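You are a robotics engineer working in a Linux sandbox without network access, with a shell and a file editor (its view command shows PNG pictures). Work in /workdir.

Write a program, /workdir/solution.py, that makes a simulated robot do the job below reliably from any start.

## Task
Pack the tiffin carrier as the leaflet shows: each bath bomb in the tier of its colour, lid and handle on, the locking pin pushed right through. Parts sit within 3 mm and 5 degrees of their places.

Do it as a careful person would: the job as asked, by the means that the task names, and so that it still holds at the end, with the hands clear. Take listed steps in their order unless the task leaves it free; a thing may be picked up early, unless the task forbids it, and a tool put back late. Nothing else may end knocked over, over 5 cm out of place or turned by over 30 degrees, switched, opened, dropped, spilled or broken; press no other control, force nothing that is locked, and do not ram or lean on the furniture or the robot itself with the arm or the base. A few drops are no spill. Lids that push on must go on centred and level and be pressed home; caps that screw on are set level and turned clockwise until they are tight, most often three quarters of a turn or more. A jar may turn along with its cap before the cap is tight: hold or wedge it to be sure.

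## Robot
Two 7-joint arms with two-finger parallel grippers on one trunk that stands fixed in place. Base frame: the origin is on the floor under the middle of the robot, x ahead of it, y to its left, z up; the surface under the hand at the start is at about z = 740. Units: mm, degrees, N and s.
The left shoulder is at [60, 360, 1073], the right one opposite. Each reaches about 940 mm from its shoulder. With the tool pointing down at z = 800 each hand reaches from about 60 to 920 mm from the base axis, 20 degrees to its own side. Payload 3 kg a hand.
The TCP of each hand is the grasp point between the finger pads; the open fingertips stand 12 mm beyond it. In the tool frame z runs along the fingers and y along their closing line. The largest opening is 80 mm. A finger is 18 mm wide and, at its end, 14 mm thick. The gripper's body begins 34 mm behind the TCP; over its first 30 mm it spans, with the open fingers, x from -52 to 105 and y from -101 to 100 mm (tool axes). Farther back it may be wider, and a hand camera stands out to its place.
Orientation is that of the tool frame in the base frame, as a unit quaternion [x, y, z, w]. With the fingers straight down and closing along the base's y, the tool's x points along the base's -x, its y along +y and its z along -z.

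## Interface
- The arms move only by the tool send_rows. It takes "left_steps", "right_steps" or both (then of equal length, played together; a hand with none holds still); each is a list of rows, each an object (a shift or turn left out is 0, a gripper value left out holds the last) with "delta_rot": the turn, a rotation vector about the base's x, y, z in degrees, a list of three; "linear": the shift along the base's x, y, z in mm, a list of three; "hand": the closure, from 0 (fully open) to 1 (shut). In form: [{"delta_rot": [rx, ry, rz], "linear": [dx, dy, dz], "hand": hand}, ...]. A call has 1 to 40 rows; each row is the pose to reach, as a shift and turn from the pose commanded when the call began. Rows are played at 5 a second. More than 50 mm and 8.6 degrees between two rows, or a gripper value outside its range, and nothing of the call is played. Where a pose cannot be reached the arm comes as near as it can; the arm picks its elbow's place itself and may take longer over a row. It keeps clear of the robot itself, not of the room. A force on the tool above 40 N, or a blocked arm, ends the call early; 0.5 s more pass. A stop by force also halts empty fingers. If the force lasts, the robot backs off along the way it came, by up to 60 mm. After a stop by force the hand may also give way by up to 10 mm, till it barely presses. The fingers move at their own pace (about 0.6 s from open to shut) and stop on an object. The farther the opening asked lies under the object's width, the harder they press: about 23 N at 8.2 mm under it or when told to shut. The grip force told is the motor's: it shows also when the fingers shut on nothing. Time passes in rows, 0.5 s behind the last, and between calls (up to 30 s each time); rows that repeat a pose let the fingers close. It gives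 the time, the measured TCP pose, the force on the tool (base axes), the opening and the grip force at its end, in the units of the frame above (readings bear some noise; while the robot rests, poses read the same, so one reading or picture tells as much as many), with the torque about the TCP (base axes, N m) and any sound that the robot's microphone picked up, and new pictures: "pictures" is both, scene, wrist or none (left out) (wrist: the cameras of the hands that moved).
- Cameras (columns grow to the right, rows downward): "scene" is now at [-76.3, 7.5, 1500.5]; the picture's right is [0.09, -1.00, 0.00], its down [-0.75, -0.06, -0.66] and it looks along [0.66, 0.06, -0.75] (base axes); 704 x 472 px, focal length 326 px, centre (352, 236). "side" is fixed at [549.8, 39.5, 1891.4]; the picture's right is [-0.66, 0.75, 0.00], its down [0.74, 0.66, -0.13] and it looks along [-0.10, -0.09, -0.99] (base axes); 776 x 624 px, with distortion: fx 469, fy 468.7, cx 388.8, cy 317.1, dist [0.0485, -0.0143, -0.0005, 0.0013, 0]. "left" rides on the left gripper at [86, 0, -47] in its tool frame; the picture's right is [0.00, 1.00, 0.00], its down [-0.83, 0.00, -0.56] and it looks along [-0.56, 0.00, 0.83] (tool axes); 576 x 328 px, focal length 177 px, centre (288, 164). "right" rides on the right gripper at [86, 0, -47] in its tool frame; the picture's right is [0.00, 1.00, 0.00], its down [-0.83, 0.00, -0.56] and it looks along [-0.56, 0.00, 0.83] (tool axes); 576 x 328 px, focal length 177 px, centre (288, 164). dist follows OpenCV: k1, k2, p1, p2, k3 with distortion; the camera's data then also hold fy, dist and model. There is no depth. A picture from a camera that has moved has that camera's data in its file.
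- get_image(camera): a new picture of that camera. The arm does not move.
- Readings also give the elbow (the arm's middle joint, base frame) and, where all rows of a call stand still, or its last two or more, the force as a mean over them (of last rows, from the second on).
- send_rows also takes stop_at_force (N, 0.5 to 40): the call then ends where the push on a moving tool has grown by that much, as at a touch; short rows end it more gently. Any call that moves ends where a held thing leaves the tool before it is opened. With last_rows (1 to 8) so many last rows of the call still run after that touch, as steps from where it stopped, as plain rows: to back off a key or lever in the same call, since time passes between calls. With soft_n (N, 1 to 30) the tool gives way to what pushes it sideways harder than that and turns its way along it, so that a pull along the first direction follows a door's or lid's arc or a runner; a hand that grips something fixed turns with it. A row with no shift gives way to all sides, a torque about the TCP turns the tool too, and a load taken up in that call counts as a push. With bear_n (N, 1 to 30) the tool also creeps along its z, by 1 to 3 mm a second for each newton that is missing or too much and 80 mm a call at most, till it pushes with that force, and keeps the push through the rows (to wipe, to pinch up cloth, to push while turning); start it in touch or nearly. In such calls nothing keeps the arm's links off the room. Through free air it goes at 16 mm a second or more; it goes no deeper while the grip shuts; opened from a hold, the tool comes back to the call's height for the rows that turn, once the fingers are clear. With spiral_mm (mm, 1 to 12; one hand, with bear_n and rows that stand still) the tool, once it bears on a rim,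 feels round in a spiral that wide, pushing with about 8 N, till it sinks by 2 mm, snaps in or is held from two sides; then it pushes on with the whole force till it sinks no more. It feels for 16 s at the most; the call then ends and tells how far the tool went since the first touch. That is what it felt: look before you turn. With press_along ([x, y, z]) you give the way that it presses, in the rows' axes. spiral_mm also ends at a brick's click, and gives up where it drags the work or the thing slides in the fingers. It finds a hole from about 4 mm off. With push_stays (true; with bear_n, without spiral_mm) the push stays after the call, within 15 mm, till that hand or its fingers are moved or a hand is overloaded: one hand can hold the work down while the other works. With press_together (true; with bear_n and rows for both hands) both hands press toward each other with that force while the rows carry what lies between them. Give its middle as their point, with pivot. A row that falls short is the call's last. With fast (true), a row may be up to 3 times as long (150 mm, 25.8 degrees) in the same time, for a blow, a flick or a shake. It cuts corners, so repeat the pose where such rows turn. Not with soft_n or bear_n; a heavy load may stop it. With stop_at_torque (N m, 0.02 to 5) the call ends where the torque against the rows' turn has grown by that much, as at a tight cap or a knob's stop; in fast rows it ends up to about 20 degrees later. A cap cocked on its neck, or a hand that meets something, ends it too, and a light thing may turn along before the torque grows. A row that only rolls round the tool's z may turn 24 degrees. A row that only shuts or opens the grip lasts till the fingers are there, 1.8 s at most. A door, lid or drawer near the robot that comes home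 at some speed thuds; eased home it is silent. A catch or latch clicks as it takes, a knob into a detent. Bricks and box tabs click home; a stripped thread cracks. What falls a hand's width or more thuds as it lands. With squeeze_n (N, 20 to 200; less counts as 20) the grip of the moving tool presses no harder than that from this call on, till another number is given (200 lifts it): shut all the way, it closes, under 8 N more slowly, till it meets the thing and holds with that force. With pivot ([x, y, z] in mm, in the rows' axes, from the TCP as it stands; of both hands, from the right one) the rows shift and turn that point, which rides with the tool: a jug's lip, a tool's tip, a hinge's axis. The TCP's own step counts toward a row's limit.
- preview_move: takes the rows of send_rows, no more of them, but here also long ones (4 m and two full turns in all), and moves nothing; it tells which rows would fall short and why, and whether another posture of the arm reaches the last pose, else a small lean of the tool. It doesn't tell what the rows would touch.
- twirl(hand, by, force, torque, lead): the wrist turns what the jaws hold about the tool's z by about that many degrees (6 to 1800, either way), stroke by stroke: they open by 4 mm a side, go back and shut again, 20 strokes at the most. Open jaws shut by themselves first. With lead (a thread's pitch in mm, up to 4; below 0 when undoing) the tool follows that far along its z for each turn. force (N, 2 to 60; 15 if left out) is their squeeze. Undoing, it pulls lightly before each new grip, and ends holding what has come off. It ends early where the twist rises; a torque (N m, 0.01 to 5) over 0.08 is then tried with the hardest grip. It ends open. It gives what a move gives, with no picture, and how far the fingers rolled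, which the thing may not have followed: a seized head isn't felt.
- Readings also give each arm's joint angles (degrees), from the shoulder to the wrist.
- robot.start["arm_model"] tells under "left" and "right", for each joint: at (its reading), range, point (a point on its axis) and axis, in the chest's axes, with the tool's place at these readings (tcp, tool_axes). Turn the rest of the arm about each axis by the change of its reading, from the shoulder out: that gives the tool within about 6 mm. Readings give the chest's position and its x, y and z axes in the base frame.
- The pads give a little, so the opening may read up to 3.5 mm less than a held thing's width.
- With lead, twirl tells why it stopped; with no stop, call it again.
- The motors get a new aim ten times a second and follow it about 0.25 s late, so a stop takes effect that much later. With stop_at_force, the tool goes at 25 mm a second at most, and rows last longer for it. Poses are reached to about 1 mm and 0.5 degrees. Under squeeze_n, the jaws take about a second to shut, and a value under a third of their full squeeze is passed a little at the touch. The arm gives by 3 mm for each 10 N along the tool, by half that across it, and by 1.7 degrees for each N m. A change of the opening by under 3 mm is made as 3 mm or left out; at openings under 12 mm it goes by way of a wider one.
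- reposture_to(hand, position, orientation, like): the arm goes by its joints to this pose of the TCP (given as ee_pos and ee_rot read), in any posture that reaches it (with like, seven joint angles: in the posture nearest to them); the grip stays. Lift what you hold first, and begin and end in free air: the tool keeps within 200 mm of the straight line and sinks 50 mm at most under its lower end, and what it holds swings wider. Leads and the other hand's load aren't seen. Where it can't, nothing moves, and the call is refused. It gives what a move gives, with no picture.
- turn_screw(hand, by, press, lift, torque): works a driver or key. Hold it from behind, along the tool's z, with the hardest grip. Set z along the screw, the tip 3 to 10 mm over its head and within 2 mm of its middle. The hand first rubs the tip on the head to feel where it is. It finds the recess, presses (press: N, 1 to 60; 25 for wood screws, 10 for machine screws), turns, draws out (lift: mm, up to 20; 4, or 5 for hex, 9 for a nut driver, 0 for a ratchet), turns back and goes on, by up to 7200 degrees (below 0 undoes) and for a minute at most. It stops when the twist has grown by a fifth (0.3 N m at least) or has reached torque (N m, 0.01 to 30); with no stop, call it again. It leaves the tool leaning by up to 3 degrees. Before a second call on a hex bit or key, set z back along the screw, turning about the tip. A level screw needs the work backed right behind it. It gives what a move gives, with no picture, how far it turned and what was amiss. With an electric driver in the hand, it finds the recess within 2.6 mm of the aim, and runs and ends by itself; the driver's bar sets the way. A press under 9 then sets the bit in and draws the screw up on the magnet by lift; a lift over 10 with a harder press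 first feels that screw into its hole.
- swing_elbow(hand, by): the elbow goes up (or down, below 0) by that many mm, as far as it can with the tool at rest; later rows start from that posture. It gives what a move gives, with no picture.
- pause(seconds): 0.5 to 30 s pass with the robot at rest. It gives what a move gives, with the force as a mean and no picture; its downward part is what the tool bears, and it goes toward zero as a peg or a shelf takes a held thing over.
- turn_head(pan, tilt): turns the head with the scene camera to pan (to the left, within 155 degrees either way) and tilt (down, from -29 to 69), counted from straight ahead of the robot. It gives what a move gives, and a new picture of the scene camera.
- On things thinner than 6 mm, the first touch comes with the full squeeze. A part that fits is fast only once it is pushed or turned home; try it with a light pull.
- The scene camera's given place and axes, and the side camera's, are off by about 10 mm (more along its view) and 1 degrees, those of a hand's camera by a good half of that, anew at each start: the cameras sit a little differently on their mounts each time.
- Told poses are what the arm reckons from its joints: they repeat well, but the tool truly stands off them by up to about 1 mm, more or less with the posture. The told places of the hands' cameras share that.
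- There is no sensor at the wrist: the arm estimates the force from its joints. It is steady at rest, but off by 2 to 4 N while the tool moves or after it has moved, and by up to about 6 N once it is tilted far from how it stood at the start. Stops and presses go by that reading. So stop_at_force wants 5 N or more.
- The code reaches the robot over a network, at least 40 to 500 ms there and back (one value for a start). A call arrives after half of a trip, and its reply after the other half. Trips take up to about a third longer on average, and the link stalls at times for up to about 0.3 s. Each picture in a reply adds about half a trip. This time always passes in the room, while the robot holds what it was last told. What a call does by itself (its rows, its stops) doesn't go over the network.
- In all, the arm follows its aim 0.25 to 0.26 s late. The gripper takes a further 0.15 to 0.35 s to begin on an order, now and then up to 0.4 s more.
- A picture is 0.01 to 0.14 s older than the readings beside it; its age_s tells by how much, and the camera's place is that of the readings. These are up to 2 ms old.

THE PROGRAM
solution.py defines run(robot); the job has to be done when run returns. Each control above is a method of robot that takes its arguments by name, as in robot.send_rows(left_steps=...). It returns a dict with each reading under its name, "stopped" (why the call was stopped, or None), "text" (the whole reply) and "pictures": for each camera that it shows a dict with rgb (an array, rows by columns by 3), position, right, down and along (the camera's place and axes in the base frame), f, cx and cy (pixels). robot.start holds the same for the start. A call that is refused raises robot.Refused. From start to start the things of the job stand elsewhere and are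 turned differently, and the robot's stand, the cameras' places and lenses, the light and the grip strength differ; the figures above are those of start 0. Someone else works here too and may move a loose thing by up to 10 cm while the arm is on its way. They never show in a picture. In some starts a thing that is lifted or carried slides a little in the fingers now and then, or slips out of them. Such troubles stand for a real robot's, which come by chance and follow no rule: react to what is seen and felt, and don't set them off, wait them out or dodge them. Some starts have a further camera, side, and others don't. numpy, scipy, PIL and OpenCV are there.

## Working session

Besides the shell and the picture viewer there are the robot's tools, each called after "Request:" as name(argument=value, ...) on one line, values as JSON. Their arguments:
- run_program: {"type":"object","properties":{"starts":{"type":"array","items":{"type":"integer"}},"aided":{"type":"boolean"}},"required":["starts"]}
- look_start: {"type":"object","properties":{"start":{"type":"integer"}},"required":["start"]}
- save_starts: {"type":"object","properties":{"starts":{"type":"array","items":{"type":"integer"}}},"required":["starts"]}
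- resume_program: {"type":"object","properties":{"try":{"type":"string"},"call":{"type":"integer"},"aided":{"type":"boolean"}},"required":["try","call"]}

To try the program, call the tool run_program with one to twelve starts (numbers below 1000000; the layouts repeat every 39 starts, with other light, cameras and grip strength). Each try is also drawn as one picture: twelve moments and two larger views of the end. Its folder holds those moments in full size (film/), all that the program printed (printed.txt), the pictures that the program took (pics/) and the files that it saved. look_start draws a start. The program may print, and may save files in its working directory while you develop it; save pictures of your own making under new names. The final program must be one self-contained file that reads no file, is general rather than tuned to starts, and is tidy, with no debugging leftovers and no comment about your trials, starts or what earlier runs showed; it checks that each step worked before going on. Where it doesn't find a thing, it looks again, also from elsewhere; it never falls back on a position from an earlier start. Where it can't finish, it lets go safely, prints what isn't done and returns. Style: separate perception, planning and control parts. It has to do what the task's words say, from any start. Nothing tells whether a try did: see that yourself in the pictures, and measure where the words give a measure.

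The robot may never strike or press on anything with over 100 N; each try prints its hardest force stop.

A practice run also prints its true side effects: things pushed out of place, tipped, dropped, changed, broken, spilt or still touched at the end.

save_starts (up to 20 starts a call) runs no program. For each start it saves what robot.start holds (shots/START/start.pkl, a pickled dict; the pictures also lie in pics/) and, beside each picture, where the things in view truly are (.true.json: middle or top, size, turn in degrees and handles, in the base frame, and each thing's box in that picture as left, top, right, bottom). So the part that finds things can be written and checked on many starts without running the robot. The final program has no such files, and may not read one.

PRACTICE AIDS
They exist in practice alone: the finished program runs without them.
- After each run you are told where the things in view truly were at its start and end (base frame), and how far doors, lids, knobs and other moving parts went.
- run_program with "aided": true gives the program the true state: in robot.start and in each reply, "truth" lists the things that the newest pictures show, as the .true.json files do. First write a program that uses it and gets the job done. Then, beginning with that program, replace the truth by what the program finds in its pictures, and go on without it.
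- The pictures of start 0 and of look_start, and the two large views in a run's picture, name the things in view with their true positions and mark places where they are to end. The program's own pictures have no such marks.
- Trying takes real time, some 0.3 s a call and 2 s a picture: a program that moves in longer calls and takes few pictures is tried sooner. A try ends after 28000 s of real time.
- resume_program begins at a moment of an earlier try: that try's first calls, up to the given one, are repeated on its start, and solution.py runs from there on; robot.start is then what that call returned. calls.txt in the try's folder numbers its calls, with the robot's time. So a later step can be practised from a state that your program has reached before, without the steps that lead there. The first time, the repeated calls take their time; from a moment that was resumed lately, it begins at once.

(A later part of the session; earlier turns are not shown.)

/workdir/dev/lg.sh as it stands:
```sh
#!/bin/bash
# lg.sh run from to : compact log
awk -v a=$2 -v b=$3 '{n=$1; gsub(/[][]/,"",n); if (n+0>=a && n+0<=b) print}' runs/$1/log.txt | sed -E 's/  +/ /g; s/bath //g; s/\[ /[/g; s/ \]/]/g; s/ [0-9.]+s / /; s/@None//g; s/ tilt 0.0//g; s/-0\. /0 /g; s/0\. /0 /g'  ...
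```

```bash
cd /workdir && F='slide True\|cpu\|elbow\|left \[\|reposture\| go \|align\| at \|SOUND\|track\|ADVANCE\|route\|tier False\|bomb 0.0\|LOSE'; dev/lg.sh 061_start170 84 230 "$F" 140 | head -44; echo; grep "TROUBLE\|TRUEMOVE" runs/061_start170/log.txt | tail -12 | sed -E 's/  +/ /g' | cut -c1-130
```

```text
[84] grip left 0 -> 0.0 27.3
[85] INJECT 85:bomb h55 T75
[85] TROUBLE the green bomb has left the fingers
[98] FALLEN [25, 26, 27] green bomb [292.2 145.6 740.] yaw 131.0 0.0 ERR [8399.2 2591.6 60747.2] T75 1s
[104] FALLEN [26, 27, 28] green bomb [292.2 145.6 740.] yaw 131.0 0.0 ERR [8399.2 2591.6 60747.2] T75 1s
[106] FALLEN [27, 28, 29] green bomb [548.9 255.9 785.8] yaw 58.9 tilt 90.1 0.68 ERR [8664.7 2696.6 60782.7] T75 1s
[107] grip left 62 -> 61.9 0.0
[114] TROUBLE the green bomb isn't where it was
[125] FALLEN [31, 32, 33] green bomb [661.6 263.5 761.6] yaw -122.7 tilt 93.1 0.81 ERR [8760 2715.1 60758.1] T75 2s
[126] grip left 36 -> 36.0 0.0
[129] TROUBLE the green bomb isn't where it was
[135] in_tier 36 yellow tier True [17. -1.5] ERR [8559.3 2594.1 60754.2] T75
[139] FALLEN [35, 36, 37] green bomb [651.5 284.8 759.8] yaw -0.0 tilt 2.6 0.84 ERR [8758.9 2730.5 60767.] T75 1s
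[140] grip left 62 -> 61.9 0.2
[142] pic [38] green bomb [651.5 284.8 759.8] yaw -0.0 tilt 2.6 sup 0.58/7 ERR [8758.9 2730.5 60767.] T75
[144] pic [38, 39] green bomb [651.5 284.8 759.8] yaw -0.0 tilt 2.6 sup 0.62/16 ERR [8758.9 2730.5 60767.] T75
[146] grip left 0 -> 3.1 35.1
[147] grip left 15.1 -> 15.3 0.1
[148] TROUBLE the fingers missed the green bomb
[149] grip left 62 -> 61.5 0.0
[154] TRUEMOVE green tier [631. 287. 759. -88. 0.] -> [611. 277. 759. -80 0.] tool [654.8 282.7 836.1]
[154] FIND [40] green bomb 0.5357142857142857 ERR [8683.6 2721.8 60747.2] T75
[154] TROUBLE the green bomb isn't where it was
[159] FIND [41, 42] green bomb 0.5 ERR [8702.7 2714.2 60747.2] T75
[162] FALLEN [41, 42, 43] green bomb [595.7 268.2 740.] yaw -80.5 0.0 ERR [8702.7 2714.2 60747.2] T75 1s
[167] in_tier 44 blue tier True [-8. -16.] ERR [8490.4 2732.4 60754.2] T75
[167] FALLEN [42, 43, 44] green bomb [595.7 268.2 740.] yaw -80.5 0.0 ERR [8702.7 2714.2 60747.2] T75 1s
[171] FIND [41, 42, 43, 44, 45] green bomb 0.4661016949152542 ERR [8700.5 2717.1 60747.2] T75
[171] FALLEN [43, 44, 45] green bomb [593.7 284.4 769.4] yaw -118.8 tilt 89.2 0.64 ERR [8691.7 2735.4 60766.6] T75 2s
[172] grip left 36 -> 35.4 0.0
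[179] pic [46] green bomb [591.7 286.6 767.7] yaw -119.3 tilt 92.4 sup 0.36/34 ERR [8689.8 2737.6 60764.3] T75
[181] pic [46, 47] green bomb [591.7 285.4 763.9] yaw -119.2 tilt 96.4 sup 0.41/68 ERR [8689.8 2736.4 60759.8] T75
[183] grip left 0 -> 3.1 35.4
[184] grip left 15.1 -> 15.3 0.1
[185] TROUBLE the fingers missed the green bomb
[188] TRUEMOVE green tier [611. 277. 759. -80 0.] -> [621. 274. 759. -77. 0.] tool [583.7 287.8 892.1]
[191] FIND [48, 49] green tier 0.9234972677595629 ERR [1.1 -0.7 0.] 0.2
[192] grip right 36 -> 36.0 0.0
[200] TROUBLE the green bomb isn't where it was
[214] FALLEN [51, 52, 53] green bomb [641.7 277.1 759.3] yaw 0.0 tilt 1.3 0.81 ERR [8749. 2723.1 60766.6] T75 1s
[215] grip left 62 -> 61.2 0.0
[217] pic [54] green bomb [641.7 277.1 759.3] yaw 0.0 tilt 1.3 sup 0.58/7 ERR [8749. 2723.1 60766.6] T75
[219] pic [54, 55] green bomb [641.7 277.1 759.3] yaw 0.0 tilt 1.3 sup 0.77/17 ERR [8749. 2723.1 60766.6] T75
[221] grip left 0 -> 3.1 34.8

[185] TROUBLE the fingers missed the green bath bomb
[188] TRUEMOVE green tier [611. 277. 759. -80. 0.] -> [621. 274. 759. -77. 0.] tool [583.7 287.8 892.1]
[200] TROUBLE the green bath bomb isn't where it was
[223] TROUBLE the fingers missed the green bath bomb
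[232] TRUEMOVE green tier [621. 274. 759. -77. 0.] -> [605. 256. 759. -67. 0.] tool [590.2 225.5 822.4]
[232] TROUBLE the green tier isn't where it was
[275] TROUBLE the green bath bomb isn't where it was
[314] TROUBLE the green bath bomb isn't where it was
[342] TROUBLE the fingers missed the green bath bomb
[347] TRUEMOVE green tier [ 340. -139. 759. -180. 0.] -> [ 336. -117. 759. -174. 0.] tool [ 336.1 -159.4 837.8]
[347] TROUBLE the green bath bomb isn't where it was
[382] TROUBLE the green bath bomb isn't where it was
```

```bash
cd /workdir && F='slide True\|cpu\|elbow\|left \[\|reposture\| go \|align\| at \|SOUND\|track\|ADVANCE\|route\|tier False\|bomb 0.0\|LOSE\|FALLEN.* 0.0 ERR'; dev/lg.sh 061_start173 244 600 "$F" 130 | grep -v "grip.* 0.[0-9]$" | awk 'NR<12 || /TROUBLE|TRUEMOVE|FALLEN/' | uniq | head -36; echo; dev/lg.sh 061_start178 86 370 "$F" 130 |  grep "TROUBLE\|INJECT\|TRUEMOVE\|FIND\|FALLEN" | head -40
```

```text
[245] grip right 0 -> 0.0 26.1
[246] INJECT 246:bomb h58 T90
[246] TROUBLE the yellow bomb has left the fingers
[260] in_tier 69 yellow tier True [-0.5 -2.5] ERR [-6.8 -7.2 -14.8] T90
[260] FALLEN [67, 68, 69] yellow bomb [342.5 318. 761.] yaw 34.9 tilt 91.6 0.73 ERR [-29.6 16.6 -11.2] T90 2s
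[260] TROUBLE the yellow bomb can't be taken as it seems to lie
[273] FALLEN [70, 71, 72] yellow bomb [347.5 304.6 753.7] yaw 0.0 tilt 0.2 0.74 ERR [-30.5 11.6 -8.] T90 1s
[279] pic [73] yellow bomb [347.5 304.6 753.7] yaw 0.0 tilt 0.2 sup 0.22/18 ERR [-30.5 11.6 -8.] T90
[281] pic [73, 74] yellow bomb [349.4 303.5 751.9] yaw -0.1 tilt 1.8 sup 0.59/27 ERR [-28.5 10.8 -9.8] T90
[283] grip right 0 -> 14.6 33.9
[285] TROUBLE the fingers missed the yellow bomb
[290] TRUEMOVE yellow tier [370 284. 759. -47. 0.] -> [366. 259. 759. -61. 0.] tool [349.9 305.7 828.2]
[290] TRUEMOVE yellow bomb [378. 293. 772. 143. 90.] -> [361. 239. 771. -13. 90.] tool [349.9 305.7 828.2]
[290] TROUBLE the yellow bomb isn't where it was
[355] TROUBLE the yellow bomb isn't where it was
[370] FALLEN [90, 91, 92] yellow bomb [354. 221.3 763.5] yaw 179.7 tilt 92.7 0.8 ERR [-6.9 -7.5 -8.] T90 1s
[380] TROUBLE the yellow bomb isn't where it was
[396] FALLEN [95, 96, 97] yellow bomb [369.8 236.5 758.1] yaw -2.7 tilt 48.3 0.82 ERR [16.1 -5. -6.] T90 1s
[410] TROUBLE the hand met something on its way to the yellow bomb
[421] TROUBLE the fingers missed the yellow bomb
[421] TROUBLE the yellow bomb can't be taken as it seems to lie
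[429] TRUEMOVE yellow tier [368. 261. 759. -61. 0.] -> [379. 289. 759. -86. 0.] tool [337.1 174.7 942.]
[429] TRUEMOVE yellow bomb [364. 241. 771. -13. 90.] -> [392. 295. 772. -137. 90.] tool [337.1 174.7 942.]
[473] FALLEN [108, 109, 110] yellow bomb [636.9 3.8 759.4] yaw -62.6 tilt 90.8 0.61 ERR [235.8 -295.9 -12.7] T90 2s
[473] TROUBLE the yellow bomb can't be taken as it seems to lie
[508] TROUBLE the yellow bomb can't be taken as it seems to lie
[546] FALLEN [128, 129, 130] yellow bomb [654.5 -83.8 758.] yaw -89.8 tilt 90.9 0.61 ERR [252.3 -378.8 -14.2] T90 2s
[559] TRUEMOVE handle [639. -53. 786. -87. 0.] -> [643. -53. 821. -85. 0.] tool [647.3 -97.2 806.8]
[559] TROUBLE there is no way to put the yellow bomb down

[87] INJECT 87:bomb h95 T0
[87] TROUBLE the green bomb has left the fingers
[96] FIND [25, 26] green bomb 0.9324324324324325 ERR [0.3 -0.9 -0.8]
[132] TROUBLE the green tier has left the fingers
[136] FIND [36, 37] green tier 0.9040404040404041 ERR [0.7 -0.8 0.] -0.4
[140] TROUBLE an earlier step has come undone
[162] FIND [44] green bomb 0.8983050847457628 ERR [0 0.1 -0.8]
[162] TROUBLE the green bomb isn't where it was
[171] FIND [45, 46] green bomb 0.9411764705882353 ERR [-0.2 -0.6 -0.8]
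[195] FIND [52] green bomb 0.9122807017543859 ERR [-0.1 0.8 -0.8]
[195] TROUBLE the green bomb isn't where it was
[207] FIND [53, 54] green bomb 0.9411764705882353 ERR [0.3 -1. -0.8]
[221] INJECT 221:bomb h79 T0
[221] TROUBLE the green bomb has left the fingers
[225] FIND [59, 60] green bomb 0.9397590361445783 ERR [-0.5 -0.8 -0.8]
[242] INJECT 242:bomb h51 T0
[242] TROUBLE the green bomb has left the fingers
[248] FIND [65, 66] green bomb 0.9397590361445783 ERR [0.3 -0.3 -0.8]
[267] FIND [72] green bomb 0.9193548387096774 ERR [-0.6 -0.8 -0.8]
[267] TROUBLE the green bomb isn't where it was
[285] FIND [73, 74] green bomb 0.9425287356321839 ERR [-0.5 -1. -0.8]
[308] FIND [80] green bomb 0.9032258064516129 ERR [-0.5 -0.2 -0.8]
[308] TROUBLE the green bomb isn't where it was
[322] FIND [81, 82] green bomb 0.9425287356321839 ERR [-0.2 -0.5 -0.8]
[341] TRUEMOVE yellow bomb [412. -110 751. -92. 0.] -> [406. -112. 751. -93. 0.] tool [449.2 -123.4 814.8]
[341] INJECT 341:bomb h47 T180
[341] TROUBLE the green bomb has left the fingers
[345] FIND [87, 88] green bomb 0.8904109589041096 ERR [0.4 0.7 -0.8] T180
[363] INJECT 363:bomb h171 T0
[363] TROUBLE the green bomb has left the fingers
```

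```bash
cd /workdir && sed -n '/^class Solid/,/^def box/p' src/a_geometry.py
```

```text
class Solid:
    """A convex body of one material, from which a convex hollow may be taken away."""

    def __init__(self, material, corners, hollow=None):
        self.material = material
        self.hull = ConvexHull(corners)
        self.corners = self.hull.points
        self.planes = np.unique(self.hull.equations.round(5), axis=0)
        self.hollow = None if hollow is None else Solid(material, hollow)
        self.centre = (self.corners.min(0) + self.corners.max(0)) / 2
        self.radius = norm(self.corners - self.centre, axis=1).max()

    def at(self, frame):
        return Solid(self.material, carry(frame, self.corners), self.hollow and carry(frame, self.hollow.corners))

    @cached_property
    def edges(self):
        """The edges in short pieces: each piece's two ends and the normals of its two faces."""
        hull, found = self.hull, []
        for face, neighbours in enumerate(hull.neighbors):
            for k, other in enumerate(neighbours):
                first, second = hull.equations[face, :3], hull.equations[other, :3]
                if other > face and first @ second < 0.9999:
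                    start, end = self.corners[np.delete(hull.simplices[face], k)]
                    stops = np.linspace(start, end, int(norm(end - start) / 15) + 2)
                    found += [[a, b, first, second] for a, b in zip(stops, stops[1:])]
        return np.array(found).transpose(1, 0, 2)

    @cached_property
    def skin(self):
        """Points spread over the convex surface, and the normals there."""
        spacing = 3.0 if self.radius < 120 else 8.0
        points, normals = [], []
        for triangle, plane in zip(self.corners[self.hull.simplices], self.hull.equations):
            n = int(norm(triangle - np.roll(triangle, 1, 0), axis=1).max() / spacing) + 1
            i, j = np.triu_indices(n + 1)
            points.append(np.column_stack([i, j - i, n - j]) @ triangle / n)
            normals.append(np.tile(plane[:3], (len(i), 1)))
        points, normals = np.vstack(points), np.vstack(normals)
        _, first = np.unique(np.round(points / spacing), axis=0, return_index=True)
        return points[first], normals[first]

    @cached_property
    def surface(self):
        """Points spread over the real surface, the hollow's included."""
        points = np.vstack([self.skin[0], self.corners] + ([self.hollow.skin[0]] if self.hollow else []))
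        return points[self.distance(points) < 0.05]

    def distance(self, points):
        """Signed distance to the surface; off the corners it is somewhat too small."""
        outer = (points @ self.planes[:, :3].T + self.planes[:, 3]).max(-1)
        return outer if self.hollow is None else np.maximum(outer, -self.hollow.distance(points))

    def span(self, eye, rays):
        slope = rays @ self.planes[:, :3].T
        reach = -(self.planes[:, :3] @ eye + self.planes[:, 3]) / np.where(slope == 0, 1e-12, slope)
        return np.where(slope < 0, reach, -np.inf).max(1), np.where(slope < 0, np.inf, reach).min(1)

    def first_hit(self, eye, rays):
        """How far each unit ray from the eye runs before it meets the solid."""
        result = np.full(len(rays), np.inf)
        to_centre = self.centre - eye
        near = np.flatnonzero(to_centre @ to_centre - (rays @ to_centre) ** 2 < self.radius ** 2)
        if len(near):
            enter, leave = self.span(eye, rays[near])
            if self.hollow:
                hollow_enter, hollow_leave = self.hollow.span(eye, rays[near])
                enter = np.where((hollow_enter <= enter) & (enter < hollow_leave), hollow_leave, enter)
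            result[near] = np.where((enter < leave) & (enter > 0), enter, np.inf)
        return result

    def outline(self, eye, focal):
        """Points on the contour as the eye sees it, about three pixels apart, with tangents and outward normals."""
        start, end, first, second = self.edges
        sight = eye - start
        seen = ((sight * first).sum(1) > 0) != ((sight * second).sum(1) > 0)
        start, along, outward, sight = start[seen], (end - start)[seen], unit(first + second)[seen], sight[seen]
        pixels = norm(np.cross(along, unit(sight)), axis=1) * focal / norm(sight + along / -2, axis=1)
        counts = np.diff(np.round(np.cumsum(np.r_[0, np.minimum(pixels / 3, 60)]))).astype(int)
        edge = np.repeat(np.arange(len(counts)), counts)
        fraction = (np.arange(len(edge)) - (np.cumsum(counts) - counts)[edge] + 0.5) / counts[edge]
        return start[edge] + along[edge] * fraction[:, None], unit(along[edge]), outward[edge]
```

```bash
cd /workdir && wc -l src/*.py && ls dev && ls runs | tail -15
```

```text
   188 src/a_geometry.py
   224 src/b_models.py
   196 src/c_perception.py
   395 src/c_scene.py
    81 src/d_kinematics.py
   410 src/e_planning.py
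    98 src/f_control.py
   406 src/g_job.py
  1998 total
a.png
b.png
ba0.py
build.py
cal0.pkl
chroma.py
colstat.py
common.py
dimfit.py
e1.py
e2.py
e3.py
e4.py
e5.py
e6.py
e7.py
e8.py
ed.py
found0.pkl
found11.pkl
found16.pkl
found18.pkl
found19.pkl
found24.pkl
found27.pkl
found3.pkl
found34.pkl
found37.pkl
found4.pkl
found6.pkl
lg.sh
lib0.py
lib1.py
list.py
m0.png
m1.png
models_dev.py
mont.py
p0.txt
p1.txt
rv.py
show.py
t2.py
t_arm.py
t_bomb.py
t_bomb2.py
t_bomb3.py
t_bomb4.py
t_cal.py
t_clear.py
t_fall.py
t_find.py
t_fit.py
t_foreign.py
t_hand.py
t_leaf.py
t_leaf2.py
t_lean.py
t_lug.py
t_lug2.py
t_null.py
t_off.py
t_ov.py
t_over.py
t_over2.py
t_pin.py
t_pin2.py
t_pin3.py
t_plan.py
t_r2.py
t_r3.py
t_r4.py
t_reach.py
t_reach2.py
t_rel.py
t_route.py
t_slip.py
t_stick.py
t_survey.py
t_tip.py
t_w.py
t_why.py
t_why2.py
t_yaw.py
tail.py
x1.py
x2.py
x3.py
x4.py
x5.py
x6.py
x7.py
056_start164
057_start166
058_start169
059_start160
060_start166
061_start170
061_start171
061_start172
061_start173
061_start174
061_start175
061_start176
061_start177
061_start178
061_start179
```

```bash
cd /workdir && cat src/g_job.py
```

```text
# ======================================================================================
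# The job
# ======================================================================================

GUARD = 8.0  # the force at which a move near other things ends
MOVED = 12.0  # a thing that is this far from where it was expected calls for a new plan
TIGHT = 4.0  # the same for a part in or on another
CAUGHT = 4.5  # a guided part that stays this far behind the hand has caught on something
EASE = 2.0  # how far the hand rises before it lets go of a tier
CLOSE = 230.0  # from farther off a picture doesn't tell whether a part sits right
DELIVERIES = 4  # after so many with one grasp, a part is laid down and taken anew
ATTEMPTS = 28  # for each step
STRETCH = 14  # after so many rows of a route the grip and the posture are checked
SAG = 12.0  # an elbow that has sunk this far is swung up again
TWISTED = 70.0  # an arm that has drifted this far from its planned posture is parked and set anew


class Packer:
    """Works through the steps, and decides each move from what was last seen and felt."""

    def __init__(self, robot):
        self.rig, self.scene = Rig(robot), Scene()
        self.planner, self.steps = Planner(self.rig, self.scene), leaflet_steps(self.scene)
        self.grasp = None  # by which the part in hand was taken
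        self.failures = []  # the hands and grasps that were tried in vain since a part was last taken
        self.deliveries = 0  # begun with that grasp
        self.attempts = Counter()
        self.astray = {}  # things that aren't where they were, each with the point around which to seek it
        self.fallen = set()  # things that have left a hand or a seat
        self.ways = {}  # for each part, the way on which it was last bound for the frame

    # ---- Moving about

    def go(self, hand, tool):
        """Takes the hand to a pose. Gives False if there is no free way."""
        rig, legs = self.rig, self.planner.route(hand, tool)
        if not legs:
            return False
        for stretch in (poses[first:first + STRETCH] for poses in legs for first in range(0, len(poses), STRETCH)):
            arrived, stopped = rig.follow(hand, stretch), rig.reading["stopped"]
            self.check_hold()
            if (sag := self.planner.twist(hand)[1]) > SAG:
                rig.raise_elbow(hand, sag)
            if not arrived:
                self.planner.kinematics[hand].doubtful.append(tool)
                raise Trouble(f"the {hand} arm didn't get there: {stopped or 'it fell short'}")
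        rig.trim(hand, tool)
        return True

    def park(self, hand):
        """Takes the hand up and aside, where its arm has room to untwist."""
        if (self.planner.parked(hand) or self.go(hand, parking(hand))) and self.planner.twist(hand)[0] > TWISTED / 2:
            self.rig.reposture(hand, self.planner.posture(hand, parking(hand)))

    def visit(self, hand, tool):
        """Like go, with the other arm out of the way, and if need be by way of the hand's parking place."""
        self.park(other(hand))
        if self.planner.twist(hand)[0] < TWISTED * (1.5 if self.scene.held() else 1) and self.go(hand, tool):
            return True
        self.park(hand)
        return self.go(hand, tool)

    def placed(self, thing):
        return thing.placed(self.rig.tools)

    def step_of(self, part):
        return next(step for step in self.steps if step.part is part)

    # ---- Looking

    def pictures(self, lookouts):
        """Yields a picture from each lookout that can be reached."""
        for hand, tool in lookouts:
            if self.visit(hand, tool):
                yield self.rig.view(hand)

    def survey(self):
        """Looks over the table with both hands, finds all things and learns how the cameras sit."""
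        scene = self.scene
        for hand in HANDS:
            self.park(hand)
        views = list(self.pictures(self.planner.lookouts()))
        plain = [part for part in (*scene.tiers, *scene.bombs, scene.lid) if scene.find(views, part, least=0.15)]
        scene.fit(views, plain, (6, 4, 2.5, 2), calibrate=True)
        for part in scene.parts:
            if not scene.find(views, part):
                self.astray[part] = self.placed(part)[:3, 3] if part.known else None
        scene.find(views, scene.rest)
        scene.find_leaflet(views)
        for hand in reversed(HANDS):
            views += self.pictures(self.planner.close_ups(hand))
        scene.fit(views, [part for part in scene.parts if part not in self.astray], (4, 2.5, 1.5), calibrate=True)

    def seek(self, part):
        """Looks for a part from one place after another, till the pictures agree on it."""
        around, views = self.astray[part], []
        for view in self.pictures(self.planner.lookouts(part, around)):
            views.append(view)
            if self.scene.find_again(views, part, around if len(views) < 5 else None, self.ways.get(part)):
                del self.astray[part]
                if part.parent is self.scene.frame:
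                    self.inspect_filling(part, view.hand)
                return
        self.attempts[self.due().part] += ATTEMPTS // 4
        raise Trouble(f"the {part} is nowhere to be seen")

    def lose(self, thing, why="isn't where it was"):
        """Notes that a thing has to be sought on the table."""
        last = self.placed(thing)
        self.astray[thing] = np.r_[last[:2, 3], TABLE]
        if thing.parent is not None:
            self.fallen.add(thing)
            thing.parent, thing.pose = None, pose(self.astray[thing]) @ spin(Z, bearing(last[:, 0])) @ thing.stances[0]
        raise Trouble(f"the {thing} {why}")

    def check_hold(self):
        load = self.scene.held()
        if load and not self.rig.holds(load.parent, self.grasp.width):
            self.lose(load, "has left the fingers")

    def measure(self, views, thing):
        """Measures a thing. If it isn't where it was, it is sought close by; farther off, one picture isn't trusted."""
        scene, lowest = self.scene, thing.lineage[-2]
        if thing in self.fallen and thing.parent is None and not thing.perches:
            scene.reconsider(views, thing)
        share, length = scene.track(views, thing)
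        least = SEEN / 2 if thing.overturned else SEEN  # its rim lies in its own shade
        if share >= least or (length < LEAST_OUTLINE and thing.parent is not None):
            return
        last = lowest.pose
        found = scene.find(views[-1:], lowest, last[:3, 3], least=max(SEEN, share + 0.1))
        lowest.pose = min((lowest.pose @ twin for twin in lowest.twins), key=partial(offset, lowest, last))
        if norm((lowest.pose - last)[:3, 3]) > MOVED or (not found and share < FAINT):
            self.lose(lowest)

    def measure_load(self, views):
        """Measures the part in hand, which may have slid or turned. Gives False if it can't be made out."""
        part = self.scene.held()
        share, length = self.scene.track(views, part)
        return share >= SEEN or length < LEAST_OUTLINE or self.scene.find_in_hand(views, part) or share >= FAINT

    def check_neighbours(self, view):
        """Finds or notes the parts on the table that the picture doesn't show where they were."""
        for part in self.scene.parts:
            if part.known and part.parent is None and part not in self.astray:
                share, length = self.scene.support([view], part, 3)
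                if length > 40 and share < SEEN / 2:
                    self.astray[part] = self.placed(part)[:3, 3]

    def check_bomb(self, view, thing):
        """If the thing is a filled tier on the table, makes sure that the bath bomb is still inside."""
        for bomb in [bomb for bomb in self.scene.bombs if bomb.parent is thing and thing.parent is None]:
            if thing.overturned:  # it is taken to lie beneath, till a picture tells otherwise
                bomb.parent, bomb.pose = None, shift(*thing.pose[:2, 3], TABLE)
                self.fallen.add(bomb)
            elif not self.scene.find_in_tier(view, bomb, thing):
                self.lose(bomb, "isn't in its tier")

    # ---- Taking

    def approach(self, step, part, hand, grasp):
        """Brings the open fingers around a part, and corrects their way by sight."""
        rig, expected, views = self.rig, self.placed(part), []
        standoff = backed_off(expected @ grasp.tool)
        rig.grip(hand, grasp.opening)
        if not self.visit(hand, standoff):
            self.failures.append((hand, grasp))
            raise Trouble(f"there is no free way to the {part}")
        for distance in (30, LAST_STRETCH if grasp.spread else 0):
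            views.append(rig.view(hand))
            self.measure(views, part.parent or part)
            if len(views) == 1:
                self.check_neighbours(views[0])
                self.check_bomb(views[0], part.parent or part)
            if offset(part, self.placed(part), expected) > (TIGHT if part.parent else MOVED):
                raise Trouble(f"the {part} has moved")
            if not all(map(self.settled, itertools.takewhile(lambda earlier: earlier is not step, self.steps))):
                raise Trouble("an earlier step has come undone")
            if not rig.slide(hand, backed_off(self.placed(part) @ grasp.tool, distance), GUARD):
                self.failures.append((hand, grasp))
                rig.slide(hand, standoff)
                raise Trouble(f"the hand met something on its way to the {part}")
        if grasp.spread:
            rig.grip(hand, grasp.spread)
            rig.slide(hand, rig.aims[hand] @ shift(z=LAST_STRETCH), GUARD)

    def pick(self, step):
        rig, choice = self.rig, self.planner.taking(step, self.failures)
        if choice is None:
            self.lose(step.part.lineage[-2], "can't be taken as it seems to lie")
        part, hand, grasp = choice
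        self.approach(step, part, hand, grasp)
        rig.grip(hand, 0)
        if not rig.holds(hand, grasp.width):
            self.failures.append((hand, grasp))
            rig.grip(hand, min(grasp.opening, rig.openings[hand] + 12))  # any wider, they might jam in a tier
            rig.slide(hand, backed_off(rig.aims[hand]))
            raise Trouble(f"the fingers missed the {part}")
        on_target = part.parent is self.scene.frame
        shortfall = (inv(rig.tools[hand]) @ self.placed(part) @ grasp.tool)[2, 3]
        self.grasp, self.failures, self.deliveries, part.parent = grasp, [], 0, hand
        part.pose = part.gripped = shift(z=shortfall) @ inv(grasp.tool)
        if on_target:
            self.withdraw(self.step_of(part))
        else:
            rig.slide(hand, shift(z=LIFT) @ rig.aims[hand])
        self.check_hold()
        self.measure_load([rig.view(hand)])

    # ---- Placing

    def watch(self, step, way):
        """Posts the free hand where its camera makes out the held part, if there is such a place."""
        mate = other(step.part.parent)
        for post in itertools.islice(self.planner.watch_posts(step, way), 3):
            if self.go(mate, post):
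                view = self.rig.view(mate)
                self.check_hold()
                share, length = self.scene.support([view], step.part, 5)
                if share > SEEN and length > LEAST_OUTLINE:
                    return

    def compare(self, step, stroke=None):
        """Measures the held part and its target in the hand's picture, and in the other hand's if that is watching.

        After a guided stroke the target can't be far: the part may at most have dragged it along."""
        self.check_hold()
        part, hand = step.part, step.part.parent
        views = [self.rig.view(camera) for camera in (other(hand), hand) if not self.planner.parked(camera)]
        if step.target and stroke is None:
            self.measure(views, step.target)
        elif step.target:
            self.scene.track(views, step.target, stroke * (1, 1, 0))
        if step.target in self.scene.tiers:  # a bath bomb has no outline against its own tier
            return
        if not self.measure_load(views) and step.target:
            raise Trouble(f"the {part} can't be made out in the hand")
        if step.target and len(views) > 1:
            self.scene.fit(views, [step.target, part], (2.5, 1.5))
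            if self.scene.support(views[:1], part)[0] >= SEEN:
                part.gripped = part.pose

    def align(self, step, stop):
        """Brings the part, which is still free, to a stop of its way."""
        part, hand, rig = step.part, step.part.parent, self.rig
        for leeway in (1, 1, 1.2, 1.5, 2, 2):
            self.compare(step)
            goal = self.planner.goal(step, stop)
            miss = offset(part, self.placed(part), goal)
            if miss < step.tolerance * leeway:
                return
            rig.aims[hand] = rig.tools[hand]
            if miss > MOVED or not rig.slide(hand, goal @ inv(part.pose), GUARD):
                break
        raise Trouble(f"the {part} isn't over its place")

    def insert(self, step, way):
        """Takes the held part along its way to its seat."""
        part, hand, rig, goal = step.part, step.part.parent, self.rig, partial(self.planner.goal, step)
        self.align(step, way[0])
        for stop in way[1:step.free]:
            rig.slide(hand, goal(stop) @ inv(part.pose), GUARD)
            self.align(step, stop)
        start, tool = goal(way[step.free - 1])[:3, 3], rig.aims[hand]
        strokes = [goal(stop)[:3, 3] - start for stop in way[step.free:]]
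        forward = unit(strokes[-1])
        strokes[-1] += step.press * forward
        for stop, stroke, before in zip(way[step.free:], strokes, [0] + strokes):
            rig.slide(hand, pose(stroke) @ tool, GUARD)
            self.compare(step, stroke - before)
            if step.target and (goal(stop) - self.placed(part))[:3, 3] @ forward > CAUGHT:
                raise Trouble(f"the {part} is caught")

    def withdraw(self, step):
        """Draws the held part straight back out of its target."""
        hand = step.part.parent
        self.rig.slide(hand, pose(self.planner.way_out(step)) @ self.rig.aims[hand], 2 * GUARD)

    def let_go(self, step, seat):
        part, hand, rig = step.part, step.part.parent, self.rig
        if part in self.scene.tiers:  # the inner finger opens over the bath bomb, and must not brush it
            rig.slide(hand, shift(z=EASE) @ rig.aims[hand])
        rig.release(hand, self.grasp.release)
        tool = rig.aims[hand]
        if step.target in self.scene.tiers:  # there is so little room that the bomb or the tier may come along
            rig.slide(hand, backed_off(tool, 12))
            if rig.grip(hand, 40) > 44:
                rig.grip(hand, 0)
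                part.pose = part.gripped = inv(self.grasp.tool) @ shift(z=-step.drop)
                raise Trouble(f"the {part} stayed in the fingers")
        part.parent, part.pose = step.target, seat
        rig.slide(hand, backed_off(tool))

    def close_looks(self, hand, thing):
        """Yields pictures of a thing from close by: from where the hand is if that will do, then from other sides."""
        placed = self.placed(thing)
        if norm((self.rig.tools[hand] @ CAMERA - placed)[:3, 3]) < CLOSE:
            yield self.rig.view(hand)
        yield from self.pictures(self.planner.side_views(hand, placed))

    def inspect_stack(self, step, way, hand):
        """Looks whether a part that was let go sits on its seat in the frame, and else where it is."""
        part, scene, views, share = step.part, self.scene, [], 0
        for view in self.close_looks(hand, part):
            views.append(view)
            part.pose = way[-1]
            (self.measure if len(views) > 1 else scene.track)(views, scene.frame)
            share = scene.find_on_way(views, part, way, FAINT)
            if share and seated(step):
                part.pose = way[-1]
                return
        if share < SEEN:
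            self.lose(part)

    def inspect_filling(self, part, hand):
        """For a filled tier or its bath bomb: looks whether that lies in the tier's middle, and else where it is."""
        scene, views, spots = self.scene, [], []
        for bomb in [bomb for bomb in scene.bombs if part in bomb.lineage and bomb.parent in scene.tiers]:
            for view in self.close_looks(hand, bomb):
                views.append(view)
                (self.measure if len(views) > 1 else scene.track)(views, bomb.lineage[-2])
                if scene.find_in_tier(view, bomb, bomb.parent):
                    spots.append(bomb.pose[:3, 3])
                    bomb.pose = pose(np.mean(spots, 0))
                    if seated(self.step_of(bomb)):
                        return
            if not spots:
                self.lose(bomb, "isn't in its tier")

    def deliver(self, step):
        """Takes the held part to its seat, or else to a lay-by on the table; with no step, to any lay-by."""
        part, choice = self.scene.held(), self.planner.putting(step, self.grasp)
        aim, way = choice or self.planner.putting(None, self.grasp) or (None, None)
        hand = part.parent
        if aim and aim.target is self.scene.frame:
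            self.ways[part] = way
        if not (way and self.visit(hand, self.planner.goal(aim, way[0]) @ inv(part.pose))):
            raise Trouble(f"there is no way to put the {part} down")
        if aim.marks and (part is self.scene.pin or self.deliveries > 1):
            self.watch(aim, way)
        try:
            self.insert(aim, way)
        except Trouble:
            if self.scene.held():
                self.withdraw(aim)
            else:
                self.rig.slide(hand, backed_off(self.rig.aims[hand]))
            raise
        self.let_go(aim, shift(z=-aim.drop) @ (aim.ways[0] if part is self.scene.pin and not aim.target else way)[-1])
        if aim.target is None:
            self.measure([self.rig.view(hand)], part)
        elif aim.target is self.scene.frame:
            self.inspect_stack(aim, way, hand)
        self.inspect_filling(part, hand)

    # ---- The whole

    def settled(self, step):
        """Whether to leave a step be. A bath bomb that won't come to its tier's middle is left inside as it is."""
        part, target = step[:2]
        return seated(step) or (part in self.scene.bombs and part.parent is target and self.attempts[part] > ATTEMPTS / 2)

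    def due(self):
        return next((step for step in self.steps if not self.settled(step)), None)

    def advance(self, step):
        load = self.scene.held()
        sought = [thing for thing in self.astray if not load or thing is step.target]
        if sought:
            self.seek(sought[0])
        elif load:
            self.deliveries += 1
            self.deliver(step if load in (step.part, step.target) and self.deliveries <= DELIVERIES else None)
        else:
            self.pick(step)

    def work(self):
        self.survey()
        while (step := self.due()) and self.attempts[step.part] < ATTEMPTS:
            try:
                self.advance(step)
            except Trouble as trouble:
                print(f"Trying anew: {trouble}.")
            self.attempts[step.part] += 1

    def finish(self):
        """Sets down what is still held, and takes both hands clear."""
        for _ in range(3):
            with suppress(Trouble):
                if self.scene.held():
                    self.deliver(None)
                for hand in HANDS:
                    self.park(hand)


def run(robot):
    packer = Packer(robot)
    try:
        packer.work()
    except Exception as error:  # whatever the cause, nothing is to be left hanging in a hand
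        print(f"Giving up: {error}.")
    packer.finish()
    for step in itertools.filterfalse(seated, packer.steps):
        print(f"Not done: the {step.part} isn't in its place.")
```

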